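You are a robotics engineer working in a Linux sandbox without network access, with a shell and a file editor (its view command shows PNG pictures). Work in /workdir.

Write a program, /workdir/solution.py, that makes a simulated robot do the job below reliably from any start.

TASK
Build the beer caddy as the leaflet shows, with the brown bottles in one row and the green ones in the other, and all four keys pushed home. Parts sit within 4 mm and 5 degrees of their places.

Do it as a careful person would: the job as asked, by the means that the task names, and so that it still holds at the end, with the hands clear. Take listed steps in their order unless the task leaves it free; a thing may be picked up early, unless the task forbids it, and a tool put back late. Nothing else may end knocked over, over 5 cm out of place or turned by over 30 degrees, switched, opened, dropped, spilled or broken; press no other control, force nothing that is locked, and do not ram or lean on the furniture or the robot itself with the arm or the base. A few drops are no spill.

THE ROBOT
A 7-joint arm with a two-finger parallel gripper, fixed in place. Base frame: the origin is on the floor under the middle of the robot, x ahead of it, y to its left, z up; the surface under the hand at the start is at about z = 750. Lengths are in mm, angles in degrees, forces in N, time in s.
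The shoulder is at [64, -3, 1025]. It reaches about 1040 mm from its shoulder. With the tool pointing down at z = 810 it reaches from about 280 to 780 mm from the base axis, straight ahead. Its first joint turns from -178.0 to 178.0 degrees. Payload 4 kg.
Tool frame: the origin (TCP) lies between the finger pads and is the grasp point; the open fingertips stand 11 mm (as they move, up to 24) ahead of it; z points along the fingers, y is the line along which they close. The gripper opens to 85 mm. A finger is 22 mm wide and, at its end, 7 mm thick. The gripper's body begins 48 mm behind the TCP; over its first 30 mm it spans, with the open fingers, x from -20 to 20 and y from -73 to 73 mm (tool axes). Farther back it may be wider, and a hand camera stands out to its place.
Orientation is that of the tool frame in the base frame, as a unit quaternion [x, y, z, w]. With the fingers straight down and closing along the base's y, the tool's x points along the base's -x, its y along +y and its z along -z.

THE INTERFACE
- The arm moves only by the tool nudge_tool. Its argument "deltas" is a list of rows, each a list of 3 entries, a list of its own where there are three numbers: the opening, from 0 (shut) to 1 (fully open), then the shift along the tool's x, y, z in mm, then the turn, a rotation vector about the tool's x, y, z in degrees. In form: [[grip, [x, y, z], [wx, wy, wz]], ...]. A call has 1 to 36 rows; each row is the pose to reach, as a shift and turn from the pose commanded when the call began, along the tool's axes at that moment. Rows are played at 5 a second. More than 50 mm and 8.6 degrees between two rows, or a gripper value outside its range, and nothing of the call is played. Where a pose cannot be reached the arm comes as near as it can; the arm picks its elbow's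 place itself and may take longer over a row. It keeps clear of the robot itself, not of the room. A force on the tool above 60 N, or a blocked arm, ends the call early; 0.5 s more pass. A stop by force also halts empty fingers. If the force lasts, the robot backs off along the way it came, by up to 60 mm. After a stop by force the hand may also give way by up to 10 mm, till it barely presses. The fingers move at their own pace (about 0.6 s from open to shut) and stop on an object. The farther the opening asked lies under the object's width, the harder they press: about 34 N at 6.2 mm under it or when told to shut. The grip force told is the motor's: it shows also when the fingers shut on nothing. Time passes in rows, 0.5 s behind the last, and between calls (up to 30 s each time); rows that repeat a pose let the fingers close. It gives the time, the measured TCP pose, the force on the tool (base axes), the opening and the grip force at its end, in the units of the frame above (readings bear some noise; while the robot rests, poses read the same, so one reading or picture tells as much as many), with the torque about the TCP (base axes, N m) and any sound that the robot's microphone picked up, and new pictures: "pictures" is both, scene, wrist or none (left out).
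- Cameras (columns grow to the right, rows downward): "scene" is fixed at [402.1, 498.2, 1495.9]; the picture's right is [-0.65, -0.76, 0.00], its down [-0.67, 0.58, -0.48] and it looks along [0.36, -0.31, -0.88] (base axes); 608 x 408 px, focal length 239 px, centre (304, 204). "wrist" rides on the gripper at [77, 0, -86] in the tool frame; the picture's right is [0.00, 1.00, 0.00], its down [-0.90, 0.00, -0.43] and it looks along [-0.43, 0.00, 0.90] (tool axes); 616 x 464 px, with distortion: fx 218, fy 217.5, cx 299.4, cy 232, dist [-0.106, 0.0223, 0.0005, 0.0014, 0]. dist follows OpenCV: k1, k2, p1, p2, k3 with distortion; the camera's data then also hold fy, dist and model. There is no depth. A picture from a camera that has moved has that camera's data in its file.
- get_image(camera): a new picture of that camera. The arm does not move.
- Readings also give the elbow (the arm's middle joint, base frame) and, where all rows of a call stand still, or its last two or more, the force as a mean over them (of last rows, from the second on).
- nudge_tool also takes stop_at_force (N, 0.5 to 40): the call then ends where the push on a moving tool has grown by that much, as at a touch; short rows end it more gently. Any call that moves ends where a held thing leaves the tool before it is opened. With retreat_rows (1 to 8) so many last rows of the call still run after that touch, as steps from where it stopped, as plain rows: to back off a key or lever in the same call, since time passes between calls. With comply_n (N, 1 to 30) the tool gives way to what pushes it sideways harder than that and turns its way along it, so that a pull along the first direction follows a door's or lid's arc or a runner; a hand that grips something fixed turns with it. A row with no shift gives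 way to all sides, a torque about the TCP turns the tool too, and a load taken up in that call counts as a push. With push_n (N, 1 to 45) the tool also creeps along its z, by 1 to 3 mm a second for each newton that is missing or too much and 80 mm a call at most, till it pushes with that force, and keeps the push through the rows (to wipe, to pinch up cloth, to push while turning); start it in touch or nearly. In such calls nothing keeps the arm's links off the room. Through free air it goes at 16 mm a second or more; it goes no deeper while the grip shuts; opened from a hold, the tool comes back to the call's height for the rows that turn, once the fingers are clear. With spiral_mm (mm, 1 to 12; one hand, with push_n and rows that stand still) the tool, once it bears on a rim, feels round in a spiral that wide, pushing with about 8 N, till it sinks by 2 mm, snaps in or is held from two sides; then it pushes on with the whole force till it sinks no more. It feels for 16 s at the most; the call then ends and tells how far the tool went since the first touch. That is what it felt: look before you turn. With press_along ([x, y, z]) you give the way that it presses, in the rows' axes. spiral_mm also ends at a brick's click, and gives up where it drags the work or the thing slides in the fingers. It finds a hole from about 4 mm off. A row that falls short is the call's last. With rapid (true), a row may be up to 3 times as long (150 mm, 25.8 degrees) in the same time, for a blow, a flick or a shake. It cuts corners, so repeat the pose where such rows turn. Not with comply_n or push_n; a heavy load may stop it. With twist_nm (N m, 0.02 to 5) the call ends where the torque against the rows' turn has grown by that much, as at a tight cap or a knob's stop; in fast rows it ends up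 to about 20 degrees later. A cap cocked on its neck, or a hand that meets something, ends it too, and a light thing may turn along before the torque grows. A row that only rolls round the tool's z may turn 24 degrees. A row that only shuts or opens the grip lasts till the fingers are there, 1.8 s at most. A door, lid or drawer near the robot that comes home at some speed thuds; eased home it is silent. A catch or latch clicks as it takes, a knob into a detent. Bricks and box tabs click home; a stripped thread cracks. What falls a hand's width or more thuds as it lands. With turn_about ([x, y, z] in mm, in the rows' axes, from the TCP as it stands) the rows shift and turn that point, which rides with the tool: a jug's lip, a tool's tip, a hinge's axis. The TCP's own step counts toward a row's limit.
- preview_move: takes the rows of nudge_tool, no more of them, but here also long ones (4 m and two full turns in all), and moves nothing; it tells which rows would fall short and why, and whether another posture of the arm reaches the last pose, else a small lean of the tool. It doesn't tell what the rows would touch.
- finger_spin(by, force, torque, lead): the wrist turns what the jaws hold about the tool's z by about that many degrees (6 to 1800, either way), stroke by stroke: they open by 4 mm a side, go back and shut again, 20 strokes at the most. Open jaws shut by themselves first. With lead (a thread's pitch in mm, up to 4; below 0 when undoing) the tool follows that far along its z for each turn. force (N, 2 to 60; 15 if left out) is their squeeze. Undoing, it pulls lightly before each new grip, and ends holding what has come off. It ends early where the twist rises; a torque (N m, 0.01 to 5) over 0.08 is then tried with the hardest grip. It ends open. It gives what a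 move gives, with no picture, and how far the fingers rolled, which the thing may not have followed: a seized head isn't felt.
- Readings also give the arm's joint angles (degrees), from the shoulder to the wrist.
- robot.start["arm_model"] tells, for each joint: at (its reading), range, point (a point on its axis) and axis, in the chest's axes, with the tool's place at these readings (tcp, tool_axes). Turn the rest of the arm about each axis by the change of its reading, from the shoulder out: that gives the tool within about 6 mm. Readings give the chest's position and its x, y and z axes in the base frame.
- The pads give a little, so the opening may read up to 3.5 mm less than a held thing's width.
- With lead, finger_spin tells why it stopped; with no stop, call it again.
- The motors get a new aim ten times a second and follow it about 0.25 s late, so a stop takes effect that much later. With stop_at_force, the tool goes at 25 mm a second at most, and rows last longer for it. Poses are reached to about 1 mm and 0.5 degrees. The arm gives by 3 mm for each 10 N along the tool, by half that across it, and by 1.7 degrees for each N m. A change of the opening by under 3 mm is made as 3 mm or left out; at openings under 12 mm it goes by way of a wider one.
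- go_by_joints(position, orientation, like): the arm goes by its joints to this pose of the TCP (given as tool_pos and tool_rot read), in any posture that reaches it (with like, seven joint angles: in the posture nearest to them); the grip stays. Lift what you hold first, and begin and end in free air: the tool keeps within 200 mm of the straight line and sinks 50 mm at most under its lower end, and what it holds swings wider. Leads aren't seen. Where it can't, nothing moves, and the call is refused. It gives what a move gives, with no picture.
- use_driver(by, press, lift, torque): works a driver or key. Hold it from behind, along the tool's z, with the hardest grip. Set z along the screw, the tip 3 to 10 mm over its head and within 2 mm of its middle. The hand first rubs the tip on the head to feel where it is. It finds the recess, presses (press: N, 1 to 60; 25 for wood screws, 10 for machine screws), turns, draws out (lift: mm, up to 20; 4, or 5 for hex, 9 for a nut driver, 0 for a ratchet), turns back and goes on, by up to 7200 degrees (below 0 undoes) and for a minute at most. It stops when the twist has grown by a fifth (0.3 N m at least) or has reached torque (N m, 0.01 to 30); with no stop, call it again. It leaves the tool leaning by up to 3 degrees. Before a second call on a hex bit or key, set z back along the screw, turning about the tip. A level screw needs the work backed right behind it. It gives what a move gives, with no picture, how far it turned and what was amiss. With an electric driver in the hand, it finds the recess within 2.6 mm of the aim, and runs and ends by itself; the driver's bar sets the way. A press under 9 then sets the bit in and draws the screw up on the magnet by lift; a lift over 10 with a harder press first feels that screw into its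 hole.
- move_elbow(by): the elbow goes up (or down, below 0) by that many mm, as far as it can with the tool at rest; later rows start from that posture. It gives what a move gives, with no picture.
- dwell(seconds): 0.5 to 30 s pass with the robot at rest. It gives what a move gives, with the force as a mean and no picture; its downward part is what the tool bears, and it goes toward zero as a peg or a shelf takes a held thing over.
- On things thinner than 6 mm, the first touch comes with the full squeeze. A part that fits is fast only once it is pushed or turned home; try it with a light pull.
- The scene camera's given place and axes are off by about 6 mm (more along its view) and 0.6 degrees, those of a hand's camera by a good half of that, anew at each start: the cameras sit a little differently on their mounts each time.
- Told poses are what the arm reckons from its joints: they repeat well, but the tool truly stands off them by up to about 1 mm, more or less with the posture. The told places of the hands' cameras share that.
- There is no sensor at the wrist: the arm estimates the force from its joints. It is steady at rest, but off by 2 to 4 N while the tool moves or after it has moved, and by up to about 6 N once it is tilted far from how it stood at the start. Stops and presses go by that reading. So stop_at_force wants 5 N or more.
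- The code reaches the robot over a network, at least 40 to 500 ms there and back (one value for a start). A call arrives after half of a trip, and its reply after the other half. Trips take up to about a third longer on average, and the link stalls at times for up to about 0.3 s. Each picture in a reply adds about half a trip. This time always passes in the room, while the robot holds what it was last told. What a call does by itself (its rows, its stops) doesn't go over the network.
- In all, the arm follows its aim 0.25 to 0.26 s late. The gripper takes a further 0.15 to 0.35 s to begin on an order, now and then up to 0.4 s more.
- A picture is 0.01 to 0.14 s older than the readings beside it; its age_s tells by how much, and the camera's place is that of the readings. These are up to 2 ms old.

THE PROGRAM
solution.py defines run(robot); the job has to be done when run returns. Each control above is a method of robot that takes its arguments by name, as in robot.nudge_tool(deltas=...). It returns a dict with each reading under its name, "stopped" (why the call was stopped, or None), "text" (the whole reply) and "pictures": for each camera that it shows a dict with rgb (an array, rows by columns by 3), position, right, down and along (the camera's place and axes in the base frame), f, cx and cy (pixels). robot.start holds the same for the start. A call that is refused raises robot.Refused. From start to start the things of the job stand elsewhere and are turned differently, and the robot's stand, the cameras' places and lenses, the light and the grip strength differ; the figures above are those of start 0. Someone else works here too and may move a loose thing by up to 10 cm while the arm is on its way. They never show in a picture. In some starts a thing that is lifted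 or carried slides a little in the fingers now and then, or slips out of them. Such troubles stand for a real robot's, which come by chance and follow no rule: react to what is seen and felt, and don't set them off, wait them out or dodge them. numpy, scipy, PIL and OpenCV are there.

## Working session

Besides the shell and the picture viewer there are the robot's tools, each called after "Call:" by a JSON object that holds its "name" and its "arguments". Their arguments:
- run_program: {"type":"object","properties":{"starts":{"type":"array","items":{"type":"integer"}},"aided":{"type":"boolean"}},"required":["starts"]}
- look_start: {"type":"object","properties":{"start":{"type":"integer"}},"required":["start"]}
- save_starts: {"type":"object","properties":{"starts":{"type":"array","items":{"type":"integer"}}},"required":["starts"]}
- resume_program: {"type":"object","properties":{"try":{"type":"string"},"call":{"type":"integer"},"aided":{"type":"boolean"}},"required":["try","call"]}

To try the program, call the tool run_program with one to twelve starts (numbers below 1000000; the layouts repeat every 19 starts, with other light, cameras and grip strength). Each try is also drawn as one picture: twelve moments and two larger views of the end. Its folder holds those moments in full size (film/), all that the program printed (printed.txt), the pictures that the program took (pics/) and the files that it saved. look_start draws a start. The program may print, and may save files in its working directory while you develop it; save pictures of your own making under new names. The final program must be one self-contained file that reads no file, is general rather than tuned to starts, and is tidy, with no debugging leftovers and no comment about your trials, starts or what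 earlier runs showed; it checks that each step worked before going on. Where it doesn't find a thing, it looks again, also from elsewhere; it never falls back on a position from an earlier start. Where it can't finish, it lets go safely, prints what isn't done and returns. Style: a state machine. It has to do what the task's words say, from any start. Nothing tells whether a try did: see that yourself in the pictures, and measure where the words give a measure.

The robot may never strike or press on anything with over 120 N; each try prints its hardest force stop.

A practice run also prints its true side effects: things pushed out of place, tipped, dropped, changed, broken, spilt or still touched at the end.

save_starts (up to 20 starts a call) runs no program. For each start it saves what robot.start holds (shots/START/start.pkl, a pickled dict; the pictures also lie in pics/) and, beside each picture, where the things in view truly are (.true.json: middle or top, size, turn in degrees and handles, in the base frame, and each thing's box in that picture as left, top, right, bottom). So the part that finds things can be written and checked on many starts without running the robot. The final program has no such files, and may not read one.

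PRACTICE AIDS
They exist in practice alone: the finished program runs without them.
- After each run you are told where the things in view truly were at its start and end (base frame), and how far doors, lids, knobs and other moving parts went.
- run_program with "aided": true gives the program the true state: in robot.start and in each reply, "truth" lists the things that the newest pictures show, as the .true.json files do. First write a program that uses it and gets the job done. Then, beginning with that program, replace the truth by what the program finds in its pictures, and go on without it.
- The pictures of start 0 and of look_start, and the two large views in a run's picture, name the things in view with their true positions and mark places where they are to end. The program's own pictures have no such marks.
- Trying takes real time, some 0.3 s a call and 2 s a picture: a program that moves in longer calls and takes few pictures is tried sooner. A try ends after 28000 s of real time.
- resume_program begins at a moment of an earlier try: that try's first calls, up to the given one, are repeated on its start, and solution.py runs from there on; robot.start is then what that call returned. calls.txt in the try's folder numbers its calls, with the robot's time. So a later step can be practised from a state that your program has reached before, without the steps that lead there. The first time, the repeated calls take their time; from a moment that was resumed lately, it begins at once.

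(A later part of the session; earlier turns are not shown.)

```bash
cd /workdir; ls; wc -l src/*.py dbg.py; nproc
```

```text
cal.pkl
colours.pkl
d.sh
dbg.py
dev.py
e1.py
e2.py
e3.py
e4.py
e5.py
geo.py
lib0.py
mk.sh
mkd.sh
mont.py
mount0.npy
pics
rs.sh
runs
shots
show.py
solution.py
src
start0
sv
t.sh
t1.py
t10.py
t11.py
t12.py
t13.py
t14.py
t15.py
t16.py
t17.py
t18.py
t19.py
t2.py
t20.py
t21.py
t22.py
t3.py
t4.py
t5.py
t6.py
t7.py
t8.py
t9.py
up.py
v
worlds.pkl
  225 src/a_geom.py
   96 src/b_parts.py
  229 src/c_view.py
  138 src/d_kinds.py
  355 src/e_find.py
  132 src/f_arm.py
  390 src/g_plan.py
  351 src/h_job.py
  124 dbg.py
 2040 total
2
```

```bash
cd /workdir; cat src/a_geom.py src/b_parts.py
```

```text
import copy
import functools
import itertools

import cv2
import numpy as np
from scipy import ndimage
from scipy.sparse import csgraph
from scipy.spatial import ConvexHull
from scipy.spatial.transform import Rotation

TABLE = 750.0
BOARD = 8.0
UP = np.array([0.0, 0.0, 1.0])


# ---------------------------------------------------------------- poses (4 x 4, mm, degrees)

def shift(x=0.0, y=0.0, z=0.0):
    T = np.eye(4)
    T[:3, 3] = x, y, z
    return T


def turn(x=0.0, y=0.0, z=0.0):
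    T = np.eye(4)
    T[:3, :3] = cv2.Rodrigues(np.radians([x, y, z]))[0]
    return T


def inv(T):
    out = np.eye(4)
    out[:3, :3] = T[:3, :3].T
    out[:3, 3] = -T[:3, :3].T @ T[:3, 3]
    return out


def carry(T, points):
    return np.asarray(points, float) @ T[:3, :3].T + T[:3, 3]


def screw(v):
    return shift(*v[:3]) @ turn(*v[3:])


def unscrew(T):
    return np.r_[T[:3, 3], Rotation.from_matrix(T[:3, :3]).as_rotvec(degrees=True)]


def flat(x, y, z, yaw):
    return shift(x, y, z) @ turn(z=yaw)


def yaw_of(T):
    return np.degrees(np.arctan2(T[1, 0], T[0, 0]))


def levelled(T):
    """The pose, standing on the table."""
    return flat(T[0, 3], T[1, 3], TABLE, yaw_of(T))


def tilt_of(T):
    return np.degrees(np.arccos(np.clip(T[2, 2], -1, 1)))


def bearing(v):
    return np.degrees(np.arctan2(v[1], v[0]))


def wrap(angle, period=360.0):
    return (angle + period / 2) % period - period / 2


def norm(v):
    return np.linalg.norm(v, axis=-1)


def ramp(x, zero, one):
    return np.clip((x - zero) / (one - zero), 0, 1)


def raised(T, dz):
    return shift(z=dz) @ T


def hand_pose(point, heading, pitch=0.0):
    """Fingers down, the camera behind them as seen along the heading; pitch swings them forward."""
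    return shift(*point) @ turn(z=heading) @ turn(y=180.0 - pitch)


# ---------------------------------------------------------------- shapes

def box(xs, ys, zs):
    return np.array(list(itertools.product(xs, ys, zs)), float)


def plate(outline, thickness):
    """A convex outline in x and z, with its thickness along y."""
    return np.array([(x, y, z) for x, z in outline for y in (-thickness / 2, thickness / 2)], float)


def mirrored(solids, axis):
    flip = np.ones(3)
    flip[axis] = -1
    return list(solids) + [s * flip for s in solids]


def circle(radius, z, count=12):
    angles = np.linspace(0, 2 * np.pi, count, endpoint=False)
    return np.c_[radius * np.cos(angles), radius * np.sin(angles), np.full(count, float(z))]


def hull_of(corners):
    """Face planes and edges of a convex solid."""
    equations = ConvexHull(corners).equations
    planes = equations[np.unique(np.round(equations, 4) + 0.0, axis=0, return_index=True)[1]]
    touching = np.abs(corners @ planes[:, :3].T + planes[:, 3]) < 1e-3
    edges = [(corners[i], corners[j]) for i, j in itertools.combinations(range(len(corners)), 2)
             if np.sum(touching[i] & touching[j]) >= 2 and norm(corners[i] - corners[j]) > 1e-3]
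    return planes, edges


def skin(solid, spacing):
    """Points all over a convex solid's surface."""
    planes, edges = hull_of(solid)
    points = [np.linspace(a, b, int(norm(b - a) / spacing) + 2) for a, b in edges]
    for plane in planes:
        face = solid[np.abs(solid @ plane[:3] + plane[3]) < 1e-3]
        middle = face.mean(0)
        axes = np.linalg.svd(face - middle)[2][:2]
        steps = np.arange(-12, 13) * 2.0 * spacing
        grid = middle + box(steps, steps, [0])[:, :2] @ axes
        points.append(grid[(grid @ planes[:, :3].T + planes[:, 3]).max(1) < 1e-3])
    return np.unique(np.round(np.vstack(points), 1), axis=0)


class Shape:
    """A union of convex solids."""

    def __init__(self, solids, spacing=3.0):
        self.solids, self.spacing = solids, spacing
        self.hulls = [hull_of(s) for s in solids]
        most = max(len(p) for p, _ in self.hulls)
        self.planes = np.array([p[np.arange(most) % len(p)] for p, _ in self.hulls])
        self.bounds = np.array([(s.min(0), s.max(0)) for s in solids])
        self.corners = np.vstack(solids)
        self.low, self.high = self.corners.min(0), self.corners.max(0)
        self.centre = (self.low + self.high) / 2
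        self.radius = norm(self.high - self.low) / 2

    def surface(self):
        return np.vstack([skin(s, 3 * self.spacing) for s in self.solids])

    def creases(self):
        """Points along the edges that show, and the edges' directions there."""
        points, ways = [], []
        for a, b in (edge for _, edges in self.hulls for edge in edges):
            length = norm(b - a)
            if length < 3.5:
                continue
            count = int((length - 2.5) / self.spacing) + 1
            way = (b - a) / length
            on_edge = (a + b) / 2 + (np.arange(count) - (count - 1) / 2)[:, None] * self.spacing * way
            u = np.cross(way, [0.3, 0.5, 0.81])
            u /= norm(u)
            ring = circle(0.2, 0, 24) @ np.array([u, np.cross(way, u), way])
            inside = self.heights((on_edge[:, None] + ring).reshape(-1, 3)).max(2).min(1) < 1e-6
            filled = inside.reshape(count, -1).mean(1)
            real = (np.abs(filled - 0.5) > 0.09) & (filled < 0.95)
            points.append(on_edge[real])
            ways.append(np.tile(way, (real.sum(), 1)))
        return np.vstack(points), np.vstack(ways)

    def edges(self, eye):
        return self.creases

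    def heights(self, points):
        flat_planes = self.planes.reshape(-1, 4)
        return (points @ flat_planes[:, :3].T + flat_planes[:, 3]).reshape(len(points), *self.planes.shape[:2])

    def distance(self, points):
        """Distance from the shape, on the safe side; below 0 inside."""
        beyond = np.maximum(self.bounds[:, 0] - points[:, None], points[:, None] - self.bounds[:, 1])
        by_bounds, by_faces = norm(np.maximum(beyond, 0)), self.heights(points).max(2)
        return np.where(by_faces > 0, np.maximum(by_bounds, by_faces), by_faces).min(1)

    def hides(self, eye, points, grow=-0.05):
        """Whether the shape lies between the eye and each point."""
        at_eye = self.heights(eye[None]) - grow
        slope = self.heights(points) - grow - at_eye
        slope[np.abs(slope) < 1e-9] = 1e-9
        crossing = -at_eye / slope
        enter = np.where(slope < 0, crossing, 0.0).max(2)
        leave = np.where(slope > 0, crossing, 1.0).min(2)
        return (np.maximum(enter, 0.0) < np.minimum(leave, 1.0)).any(1)


class Round(Shape):
    """A stack of cut cones (r0, z0, r1, z1) round the z axis, with some rims (r, z) that show as edges."""

    def __init__(self, cones, rims):
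        super().__init__([np.vstack([circle(r0, z0), circle(r1, z1)]) for r0, z0, r1, z1 in cones], 4.0)
        self.cones, self.rims = np.array(cones, float), np.vstack([circle(r, z, 36) for r, z in rims])

    def edges(self, eye):
        points, ways = [self.rims], [np.cross(UP, self.rims) / norm(self.rims[:, :2])[:, None]]
        for r0, z0, r1, z1 in self.cones:
            slope = (r1 - r0) / (z1 - z0)
            facing = (r0 + slope * (eye[2] - z0)) / max(norm(eye[:2]), 1e-6)
            if abs(facing) < 0.98 and z1 - z0 > 8:
                heights = np.arange(z0 + 3, z1 - 2, self.spacing)[:, None]
                for angle in np.arctan2(eye[1], eye[0]) + np.arccos(facing) * np.array([1, -1]):
                    out = np.array([np.cos(angle), np.sin(angle), 0])
                    points.append((r0 + slope * (heights - z0)) * out + heights * UP)
                    ways.append(np.tile((UP + slope * out) / np.hypot(1, slope), (len(heights), 1)))
        return np.vstack(points), np.vstack(ways)

    def distance(self, points):
        r, z = norm(points[:, :2])[:, None], points[:, 2:]
        r0, z0, r1, z1 = self.cones.T
        slope = (r1 - r0) / (z1 - z0)
        return np.maximum((r - r0 - slope * (z - z0)) / np.hypot(1, slope), np.maximum(z0 - z, z - z1)).min(1)


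# ---------------------------------------------------------------- the parts
# Each part stands on its origin, with x along its length and z up.

def frame(xs, ys, zs, hole_xs, hole_ys):
    """A flat box with an upright hole."""
    return [box((xs[0], hole_xs[0]), ys, zs), box((hole_xs[1], xs[1]), ys, zs),
            box(hole_xs, (ys[0], hole_ys[0]), zs), box(hole_xs, (hole_ys[1], ys[1]), zs)]


def tapered(x0, x1, ys, zs, bevel):
    return np.vstack([box([x0], ys, zs), box([x1], (ys[0] + bevel, ys[1] - bevel), (zs[0] + bevel, zs[1] - bevel))])


FLOOR = Shape(
    mirrored([box((-96, 96), (3.5, 62), (14, 26)), box((-96, 96), (44, 60), (0, 14))], 1)
    + [box((-96, 96), (-3.5, 3.5), (14, 21))]
    + mirrored(frame((96, 133), (-30, 30), (14, 26), (108, 123), (-5.5, 5.5))
               + [tapered(133, 136, (-30, 30), (14, 26), 2)], 0))

END = Shape(
    [box((-30.5, 30.5), (-6, 6), (0, 13.5)), box((-30.5, 30.5), (-6, 6), (26.5, 75))]
    + mirrored([box((30.5, 86), (-6, 6), (0, 75)),
                plate([(72.5, 75), (86, 75), (86, 115), (74.5, 115), (72.5, 113)], 12),
                plate([(0, 75), (62.5, 75), (62.5, 113), (60.5, 115), (0, 115)], 12),
                plate([(11.5, 115), (56, 115), (27, 260), (19, 268), (11.5, 268)], 12)], 0)
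    + [box((-11.5, 11.5), (-6, 6), (115, 237.6)), box((-11.5, 11.5), (-6, 6), (254.6, 268))])
SIDE = Shape([box((-122, 122), (-4.5, 4.5), (40, 80)), box((-95.5, 95.5), (-4.5, 4.5), (0, 40))]
             + mirrored([box((108.5, 122), (-4.5, 4.5), (0, 40))], 0))
LONG = Shape([np.vstack([box((-95, 95), (-3, 3), (3, 35)), box((-93, 93), (-1.5, 1.5), [0])]),
              plate([(-28.5, 35), (28.5, 35), (28.5, 63), (26.5, 65), (-26.5, 65), (-28.5, 63)], 6)]
             + mirrored([plate([(35.5, 35), (95, 35), (95, 65), (37.5, 65), (35.5, 63)], 6)], 0))
SHORT = Shape([box((-62, 62), (-3, 3), (30, 60))]
              + mirrored([plate([(3.5, 30), (62, 30), (62, 2), (60, 0), (5.5, 0), (3.5, 2)], 6)], 0))
HANDLE = Shape([box((-108, 108), (-11, 11), (0, 16))]
               + mirrored([box((108, 123), (5.5, 11), (0, 16)), box((108, 123), (-11, -5.5), (0, 16)),
                           box((123, 133), (-11, 11), (0, 16)), tapered(133, 136, (-11, 11), (0, 16), 2)], 0))
KEY = Shape([np.vstack([box((-7, 7), (-5, 5), (2.5, 22)), box((-5, 5), (-3, 3), [0])]),
             box((-7, 7), (-11, 11), (22, 44))], 2.0)
BOTTLE = Round([(27.6, 0, 27.6, 105), (27.6, 105, 13, 150), (13, 150, 13, 186), (14, 186, 14, 191)],
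               [(27.6, 0), (14, 191)])

RACK_PITCH = 44.0
RACK = Shape([box((-158, 158), (-196, 66), (-BOARD, 0))]
             + [box((x - reach, x + reach), (RACK_PITCH * row + side * (half + 0.5), RACK_PITCH * row + side * (half + 8.5)),
                    (0, 22))
                for x, row, half, reach in ((-80, 1, 3, 45), (80, 1, 3, 45), (0, 0, 3, 65), (0, -1, 4.5, 65),
                                            (0, -2, 4.5, 65), (0, -3, 6, 65), (0, -4, 6, 65)) for side in (1, -1)])
SOCKETS = np.array([(x, -54.0, 0.0) for x in (-120, -40, 40, 120)])
SOCKET_TOP = 24.0
TRAY = Shape([box((-158, 158), (-80, 190), (-BOARD, 0))]
             + [box((x - 11.5, x + 11.5), (y - 14, y + 14), (0, SOCKET_TOP)) for x, y, _ in SOCKETS]
             + mirrored([box((65, 75), (-19, 19), (0, 12))] + mirrored([box((65, 75), (11.5, 19), (12, 26))], 1), 0))
LEAFLET_SLOPE = 0.65
LEAFLET = Shape([box((-213, 213), (-3, 200), (0, 6)),
                 np.vstack([box((-213, 213), (-3, 170), [0]), box((-213, 213), (158, 170), [252])])])
PEDESTAL = Shape([box((-150, 150), (-110, 110), (0, 1100))])


# ---------------------------------------------------------------- the hand (tool frame)

def fingertip(opening):
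    """How far the fingertips stand ahead of the TCP."""
    return -32.8 + np.sqrt(57.5 ** 2 - (opening / 2 - 5.5) ** 2)


def link(a, b, radius, half_width):
    """A bar between two points in y and z."""
    ends = np.vstack([circle(radius, 0, 6)[:, :2] + end for end in (a, b)])
    return np.array([(x, y, z) for x in (-half_width, half_width) for y, z in ends[ConvexHull(ends).vertices]])


WRIST = Shape([box((-20, 20), (-22, 22), (-78, -49)), np.vstack([box((-20, 20), (-38, 38), (-78, -64)), circle(38, -104, 8)]),
               np.vstack([circle(39, -104, 8), circle(39, -230, 8)]),
               np.vstack([circle(41, -230, 8), circle(60, -290, 8), circle(60, -365, 8)]),
               box((-53, -30), (-16, 16), (-118, -84)), box((35, 80), (-45, 45), (-170, -135)),
               box((35, 98), (-13, 13), (-135, -105)), box((65, 98), (-13, 13), (-105, -83))], 4.0)


@functools.lru_cache(maxsize=None)
def fingers(opening):
    half, tip = opening / 2, fingertip(opening)
    swing = np.radians(33.2) - np.arcsin((half - 5.5) / 57.5)
    knuckle = 30.6 + 31.7 * np.cos(swing), -83.5 + 31.7 * np.sin(swing)
    inner, outer = (half + 7.5, tip - 44.5), (half + 25.5, tip - 51)
    return Shape(mirrored([box((-11, 11), (half, half + 7.5), (tip - 38, tip)),
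                           np.vstack([box((-8, 8), (half + 7, half + 12), [tip - 6]),
                                      box((-8, 8), (half + 7, half + 14), [tip - 38])]),
                           link(inner, outer, 7, 13), link((13.2, -77.5), inner, 6, 18.5),
                           link(knuckle, outer, 7, 13.5), link((30.6, -83.5), knuckle, 7, 13.5)], 1), 2.0)


@functools.lru_cache(maxsize=None)
def hand_points(opening):
    return np.vstack([fingers(opening).surface, WRIST.surface])
```

```bash
cd /workdir; cat src/c_view.py src/d_kinds.py
```

```text
# ---------------------------------------------------------------- pictures

class Camera:
    """What all pictures of a camera share: its place on the hand, the correction of its told pose, its white balance."""

    def __init__(self):
        self.place, self.mount, self.gains = np.eye(4), np.eye(4), np.ones(3, np.float32)


class View:
    """One picture with its place, and with the hand's pose and opening at that time."""

    def __init__(self, picture, camera, tool, opening):
        self.rgb = np.asarray(picture["rgb"])[..., :3].astype(np.float32)
        u, _, vt = np.linalg.svd(np.array([picture["right"], picture["down"], picture["along"]], float).T)
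        self.told = shift(*picture["position"])
        self.told[:3, :3] = u @ vt
        self.camera, self.tool, self.opening = camera, tool, int(round(opening))
        self.focal = np.array([picture["f"], picture.get("fy", picture["f"])], float)
        self.middle = np.array([picture["cx"], picture["cy"]], float)
        self.lens = np.array(picture.get("dist", np.zeros(5)), float)

    @property
    def pose(self):
        return self.told @ self.camera.mount

    @property
    def eye(self):
        return self.pose[:3, 3]

    def pixels(self, points, pose=None):
        local = carry(inv(self.pose if pose is None else pose), points)
        depth = np.maximum(local[..., 2], 1e-3)
        x, y = local[..., 0] / depth, local[..., 1] / depth
        r2 = np.minimum(x * x + y * y, 9.0)
        k1, k2, p1, p2, k3 = self.lens
        radial = 1 + r2 * (k1 + r2 * (k2 + r2 * k3))
        bent = np.stack([x * radial + 2 * p1 * x * y + p2 * (r2 + 2 * x * x),
                         y * radial + p1 * (r2 + 2 * y * y) + 2 * p2 * x * y], -1)
        return np.clip(bent * self.focal + self.middle, -1e4, 1e4)

    def rays(self, pixels):
        matrix = np.array([[self.focal[0], 0, self.middle[0]], [0, self.focal[1], self.middle[1]], [0, 0, 1]])
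        ideal = cv2.undistortPointsIter(np.asarray(pixels, float).reshape(-1, 1, 2), matrix, self.lens, None, None,
                                        (cv2.TERM_CRITERIA_COUNT, 20, 0))[:, 0]
        rays = np.c_[ideal, np.ones(len(ideal))] @ self.pose[:3, :3].T
        return rays / norm(rays)[:, None]

    def on_level(self, pixels, z):
        rays = self.rays(pixels)
        return self.eye + rays * ((z - self.eye[2]) / np.minimum(rays[:, 2], -1e-3))[:, None]

    def frames(self, pixels, border=3):
        height, width = self.rgb.shape[:2]
        return ((pixels >= border) & (pixels <= (width - 1 - border, height - 1 - border))).all(-1)

    def around(self, solids):
        """A mask that is 0 on some convex solids, and 1 elsewhere."""
        mask = np.ones(self.rgb.shape[:2], np.uint8)
        for solid in solids:
            points = np.linspace(solid[:, None], solid, 7).reshape(-1, 3)
            points = points[(points - self.eye) @ self.pose[:3, 2] > 0.2 * norm(points - self.eye)]
            if len(points):
                cv2.fillConvexPoly(mask, cv2.convexHull(np.round(self.pixels(points)).astype(np.int32)), 0)
        return cv2.erode(mask, np.ones((4, 4)), borderValue=0).astype(np.float32)

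    def unmasked(self):
        return self.around([carry(self.tool, solid) for solid in fingers(self.opening).solids + WRIST.solids[:2]])

    def ignoring(self, bodies):
        """This view with the bodies masked, as the hand is."""
        view = copy.copy(self)
        view.colours = self.colours
        view.unmasked = self.unmasked * self.around([carry(T, solid) for shape, T in bodies for solid in shape.solids])
        return view

    def colours(self):
        """For each material, how much each pixel looks like it."""
        red, green, blue = np.log(cv2.GaussianBlur(self.rgb, (3, 3), 0.5) * self.camera.gains + 6).transpose(2, 0, 1)
        warm, cool, light = red - green, blue - green, red - np.log(120.0)
        plain = ramp(warm, -0.16, -0.07) * ramp(warm, 0.47, 0.35)
        found = {
            "table": ramp(warm, -0.06, -0.14) * ramp(cool, -0.48, -0.38),
            "paint": ramp(warm, -0.1, -0.25) * ramp(cool, -0.48, -0.38),
            "wood": plain * ramp(light, -0.1, 0.25) * ramp(cool, -0.15, -0.32) * ramp(cool, -1.05, -0.85),
            "bright": plain * ramp(light, -0.05, 0.3) * ramp(cool, -1.05, -0.85),
            "white": ramp(np.abs(warm), 0.16, 0.09) * ramp(cool, -0.26, -0.16) * ramp(light, -0.5, -0.15),
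            "board": ramp(warm, 0.0, 0.07) * ramp(warm, 0.32, 0.22) * ramp(light, 0.3, 0.0) * ramp(cool, -0.42, -0.32),
            "walnut": ramp(warm, 0.14, 0.24) * ramp(warm, 0.55, 0.42) * ramp(light, 0.45, 0.2) * ramp(cool, -0.55, -0.42),
            "orange": ramp(warm + 0.5 * cool, 0.08, 0.22)
            * np.maximum(ramp(light + 0.6 * warm, 0.3, 0.65), ramp(warm, 0.45, 0.65)),
            "gold": ramp(cool, -0.65, -0.9) * ramp(warm, -0.02, 0.08) * ramp(warm, 0.55, 0.43),
            "brown": ramp(warm, 0.0, 0.4) * ramp(light + 0.6 * warm, 0.65, 0.3),
            "green": ramp(warm, -0.12, -0.28) * ramp(cool, -0.3, -0.48)}
        found["amber"] = np.maximum(found["brown"], found["gold"])
        found["pale ale"] = np.maximum(found["green"], 0.4 * found["white"])
        found["shank"] = np.maximum.reduce([found["bright"] * ramp(cool, -0.05, -0.2), 0.5 * found["orange"],
                                            0.8 * ramp(warm + cool, -0.15, -0.28) * plain])
        return {name: image.astype(np.float32) for name, image in found.items()}

    def sees(self, points, things=()):
        """Which points are in the picture, and neither behind the hand nor behind one of the things."""
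        pixels = self.pixels(points)
        seen = self.frames(pixels) & (sample(self.unmasked, pixels) > 0.9)
        for shape, T in things:
            back = inv(T)
            which = np.flatnonzero(seen)
            eye, local = carry(back, self.eye), carry(back, points[which])
            ray = local - eye
            nearest = np.clip(ray @ (shape.centre - eye) / np.sum(ray * ray, 1), 0, 1)
            near = norm(eye + ray * nearest[:, None] - shape.centre) < shape.radius + 3
            if near.any():
                seen[which[near][shape.hides(eye, local[near])]] = False
        return seen


def sample(image, pixels):
    """The image at an array of pixels."""
    count = pixels.size // 2
    table = np.zeros((-(-count // 256) * 256 + 256, 2), np.float32)
    table[:count] = pixels.reshape(-1, 2)
    values = cv2.remap(image, table.reshape(-1, 256, 2), None, cv2.INTER_LINEAR, borderMode=cv2.BORDER_REPLICATE)
    return values.reshape(len(table), -1)[:count].reshape(pixels.shape[:-1] + image.shape[2:])


def balance(views):
    """Sets the camera's white balance by the table's green."""
    spots = box(np.arange(280, 900, 15), np.arange(-600, 600, 15), [TABLE])
    seen = np.vstack([sample(view.rgb, view.pixels(spots[view.sees(spots)])) for view in views]) + 6
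    tints = np.log(seen / seen[:, 1:2])
    green = (tints[:, 0] < -0.08) & (tints[:, 2] > -0.5) & (tints[:, 2] < 0.15)
    if green.mean() > 0.1:
        views[0].camera.gains = np.exp((-0.24, 0, -0.18) - np.median(tints[green], 0)).astype(np.float32)


def evidence(views, colour, points, doubt=0.05):
    """How much the points look like a material, as a mean over the views that show them."""
    total, weight = 0.0, doubt
    for view in views:
        pixels, ray = view.pixels(points), view.eye - points
        steep = np.maximum(ray[..., 2] ** 2 / np.sum(ray * ray, -1), 0.3)
        shown = sample(view.unmasked, pixels) * steep
        total, weight = total + shown * sample(view.colours[colour], pixels), weight + shown
    return total / weight


def find_edges(view, points, ways, reach):
    """For model edge points: the nearby picture edge, the direction across it, and its contrast."""
    at = view.pixels(points)
    along = view.pixels(points + 0.5 * ways) - at
    along /= np.maximum(norm(along), 1e-9)[:, None]
    across = along[:, ::-1] * (1, -1)
    steps = np.arange(-reach - 2.0, reach + 2.01, 0.5)
    line = at[:, None] + steps[None, :, None] * across[:, None]
    profile = sum(sample(view.rgb, line + k * along[:, None]) for k in (-1.0, 0.0, 1.0)) / 3
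    slope = norm(ndimage.gaussian_filter1d(profile, 1.3, axis=1, order=1, mode="nearest")) * 2
    inner = slope[:, 1:-1]
    peaks = (inner >= slope[:, :-2]) & (inner > slope[:, 2:]) & (np.abs(steps[1:-1]) <= reach)
    merit = np.sqrt(inner) * peaks * np.exp(-(steps[1:-1] / reach) ** 2)
    best = merit.argmax(1) + 1
    rows = np.arange(len(at))
    before, top, after = slope[rows, best - 1], slope[rows, best], slope[rows, best + 1]
    offset = steps[best] + 0.25 * np.clip((after - before) / np.maximum(2 * top - before - after, 1e-6), -1, 1)
    return at + offset[:, None] * across, across, top * (merit.max(1) > 0)


class Fit:
    """The outcome of fitting: values, their spread, how many edge points of the leading things the pictures bear
    out (as a share and as a count), and a merit by which fits of the same things compare."""

    def __init__(self, values, spread, borne_out, leading):
        self.values, self.spread = values, spread
        self.count = int(np.sum(borne_out & leading))
        self.share = self.count / max(leading.sum(), 1)
        self.merit = np.sum((borne_out - 0.4) * (1 + leading))


def fit_edges(views, layout, leeway, reaches=(6, 4, 3, 2, 2), others=(), mount=None, start=None, group=1):
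    """Finds the values for which the things of layout(values, view) lie best on the pictures' edges.

    leeway is how far each value is expected to be from 0; mount(values) may give the camera's correction. The
    first `group` things are those whose agreement is counted.
    """
    leeway = np.asarray(leeway, float)
    values = np.zeros(len(leeway)) if start is None else np.array(start, float)
    spread, borne_out, leading = leeway, np.zeros(0, bool), np.zeros(0, bool)
    for reach in reaches:
        if mount:
            views[0].camera.mount = mount(values)
        matches = []
        for view in views:
            things = layout(values, view)
            for index, (shape, T) in enumerate(things):
                points, ways = shape.edges(carry(inv(T), view.eye))
                seen = view.sees(carry(T, points), list(things) + list(others))
                if seen.any():
                    found = find_edges(view, carry(T, points[seen]), ways[seen] @ T[:3, :3].T, reach)
                    matches.append((view, index, points[seen], *found))
        if not matches:
            break

        def misses(trial):
            placed = {view: layout(trial, view) for view in views}
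            correction = mount(trial) if mount else None
            return np.concatenate([
                np.sum((view.pixels(carry(placed[view][index][1], points),
                                    None if correction is None else view.told @ correction) - target) * across, 1)
                for view, index, points, target, across, _ in matches])

        contrast = np.concatenate([m[-1] for m in matches])
        trust = np.clip((contrast - 3.0) / 15.0, 0, 1)
        base = misses(values)
        slopes = np.array([(misses(values + 0.01 * e) - base) / 0.01 for e in np.eye(len(values))]).T
        step = np.zeros(len(values))
        for scale in np.geomspace(reach / 1.5, max(0.4, reach / 5), 5):
            weight = trust / (1 + ((base + slopes @ step) / scale) ** 2) ** 2
            normal = (slopes.T * weight) @ slopes + np.diag(1 / leeway ** 2)
            step = -np.linalg.solve(normal, slopes.T @ (weight * base) + values / leeway ** 2)
        values = values + step
        spread = np.sqrt(np.diag(np.linalg.inv(normal)))
        borne_out = (np.abs(base + slopes @ step) < 0.8) & (contrast > 5.0)
        leading = np.concatenate([np.full(len(m[2]), m[1] < group) for m in matches])
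    if mount:
        views[0].camera.mount = mount(values)
    return Fit(values, spread, borne_out, leading)


# ---------------------------------------------------------------- kinds of parts, and the world

class Kind:
    """A sort of part: its shape, points (colour, points) by which it is known, and the turns that leave it the same."""

    def __init__(self, name, shape, marks, spins=(0, 180)):
        self.name, self.shape, self.marks = name, shape, marks
        self.symmetries = [turn(z=spin) for spin in spins]
        self.grasps = []


def bottle_kind(name, glass, cap):
    body = np.vstack([circle(r, z, 6) for r, z in ((23, 8), (23, 55), (23, 100), (14, 130), (9, 160), (9, 178))])
    return Kind(name, BOTTLE, [(glass, body), (cap, circle(10, 190, 8))], range(0, 360, 15))


floor_kind = Kind("floor", FLOOR, [("wood", np.vstack([box((-90, -30, 30, 90), (-56, -20, 20, 56), [25]),
                                                       box((-130, 130), (-24, 24), [25])]))])
end_kind = Kind("end", END, [("bright", np.vstack([box((-78, -45, 45, 78), [0], (40, 68)), box((-45, 45), [0], [130]),
                                                   box((-28, 0, 28), [0], (170, 215)), box((-18, 18), [0], [258])]))])
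side_kind = Kind("side", SIDE, [("paint", box((-116, -88, 88, 116), [0], (46, 60, 76)))])
long_kind = Kind("long divider", LONG, [("bright", box((-90, -65, -45, -20, 20, 45, 65, 90), [0], (40, 61)))])
short_kind = Kind("short divider", SHORT, [("bright", box((-57, -35, -12, 12, 35, 57), [0], (36, 56)))])
handle_kind = Kind("handle", HANDLE, [("walnut", box((-130, -95, -55, -20, 20, 55, 95, 130), (-7, 7), [13]))])
key_kind = Kind("key", KEY, [("orange", box((-4, 4), (-7, 7), (26, 40)))])
brown_kind = bottle_kind("brown bottle", "amber", "gold")
green_kind = bottle_kind("green bottle", "pale ale", "white")
BOTTLES = (brown_kind, green_kind)

RACK_SLOTS = ([(short_kind, shift(x, RACK_PITCH)) for x in (-80, 80)]
              + [(kind, shift(y=-RACK_PITCH * row))
                 for row, kind in enumerate((long_kind, side_kind, side_kind, end_kind, end_kind))])
HANDLE_REST = shift(z=12)


class Grasp:
    """The tool's pose in a part's frame, given by the middle of the fingertips. A rough one serves for stopovers only."""

    def __init__(self, tip, heading, pitch, width, cost, gap=8.0, rough=False):
        self.hold = hand_pose(tip, heading, pitch) @ shift(z=-fingertip(width))
        self.width, self.cost, self.rough = width, cost, rough
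        self.opening = int(min(width + 2 * gap, 85))


def edge_grasps(z, width, xs, gap=8.0):
    return [Grasp((x, 0, z), 0, pitch, width, abs(x) / 30 + abs(pitch) / 15, gap) for x in xs for pitch in PITCHES]


def key_grasps():
    """Grasps across either side of the head: in its middle, keeping off the planes of one face and of the shoulder,
    and rough ones for a key that lies in a tight spot."""
    grasps = []

    def add(out, z, lean, cost, gap=6.0, rough=False):
        tip = carry(turn(z=heading), (out, 0, z))
        grasps.append(Grasp(tip, heading + 180, lean, width, cost, gap, rough))
        grasps.append(Grasp(tip, heading, -lean, width, cost + 0.2, gap, rough))

    for heading, width, half in ((0, 22, 7), (90, 14, 11)):
        for lean in (0, 15, 25, 32, 40, 50, 60, 70, 80, 90):
            sin, cos = np.sin(np.radians(lean)), np.cos(np.radians(lean))
            add(2.5 - half + 11 * cos, 24.5 + 11 * sin, lean, 0.6)
            if lean < 45:
                add(-7 * sin, 33 - 7 * cos, lean, 0.0)
        for lean, z, gap in itertools.product((70, 90, 105, 120), (26, 33, 40), (6, 3.5)):
            for above in (2.5, 9.5 if half == 7 else 12.5):
                out = above - half + 11 * abs(np.cos(np.radians(lean)))
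                add(out, z, lean, 2 + abs(z - 33) / 10 + (6 - gap) / 2 + above / 8, gap, True)
    return grasps


PITCHES = (0, 12, -12, 24, -24, 36, -36)
floor_kind.grasps = [Grasp((x + 12 * np.sin(np.radians(pitch)), 0, 10), 0, pitch, 60, abs(pitch) / 15)
                     for x in (-117, 117) for pitch in PITCHES]
end_kind.grasps = [Grasp((x + 19 * np.sin(np.radians(pitch)), 0, z - 19 * np.cos(np.radians(pitch))), 0, pitch, 12,
                         abs(pitch) / 15 + cost) for x, z, cost in ((0, 249, 0), (-13, 255, 1), (13, 255, 1)) for pitch in PITCHES]
side_kind.grasps = edge_grasps(52, 9, (0, 25, -25))
long_kind.grasps = edge_grasps(41, 6, (0, 15, -15))
short_kind.grasps = edge_grasps(38, 6, (-19, 19), 5.0)
handle_kind.grasps = [Grasp((-113 - 11 * np.cos(np.radians(pitch)) + abs(pitch) / 10, 0, -1), 0, pitch, 22,
                            abs(pitch - 25) / 12) for pitch in (0, 12, 20, 28, 36, 45)]
key_kind.grasps = key_grasps()
brown_kind.grasps = green_kind.grasps = (
    [Grasp((14 * np.sin(np.radians(pitch)), 0, 176 - 14 * np.cos(np.radians(pitch))), 0, pitch, 28, abs(pitch) / 15, 12)
     for pitch in PITCHES]
    + [Grasp((-12 * np.sin(np.radians(lean)), 0, 78 - 12 * np.cos(np.radians(lean))), 0, -lean, 55, 3, 12)
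       for lean in (60, 75, 90, 105, 120)])


class Thing:
    """A part and where it is; once built in, `seat` is its pose on the caddy's floor."""

    def __init__(self, kind, pose):
        self.kind, self.shape, self.pose, self.seat = kind, kind.shape, pose, None

    @property
    def middle(self):
        return carry(self.pose, self.shape.centre)


def swayed(seat, sway):
    """A seat on the caddy's floor, when the handle and its keys stand `sway` off the middle."""
    return shift(x=sway) @ seat if seat[2, 3] > 200 else seat


class World:
    def __init__(self):
        self.rack = self.tray = self.leaflet = self.floor = self.site = self.chart = self.table = None
        self.things, self.sway = [], 0.0

    def fixtures(self):
        found = [(RACK, self.rack), (TRAY, self.tray), (LEAFLET, self.leaflet), (PEDESTAL, np.eye(4))]
        return [(shape, T) for shape, T in found if T is not None]

    def bodies(self, without=()):
        return self.fixtures() + [(t.shape, t.pose) for t in self.things if t not in without]

    def loose(self, kind=None):
        return [t for t in self.things if t.seat is None and kind in (None, t.kind)]

    def built(self, kind=None):
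        return [t for t in self.things if t.seat is not None and kind in (None, t.kind)]

    def set_caddy(self, pose, sway=None):
        self.sway = self.sway if sway is None else sway
        for thing in self.built():
            thing.pose = pose @ swayed(thing.seat, self.sway)

    def ground(self, point):
        """The height of the table or board under a point."""
        for shape, T in ((RACK, self.rack), (TRAY, self.tray)):
            if T is not None:
                local = carry(inv(T), point)[:2]
                if np.all((local > shape.low[:2]) & (local < shape.high[:2])):
                    return TABLE + BOARD
        return TABLE
```

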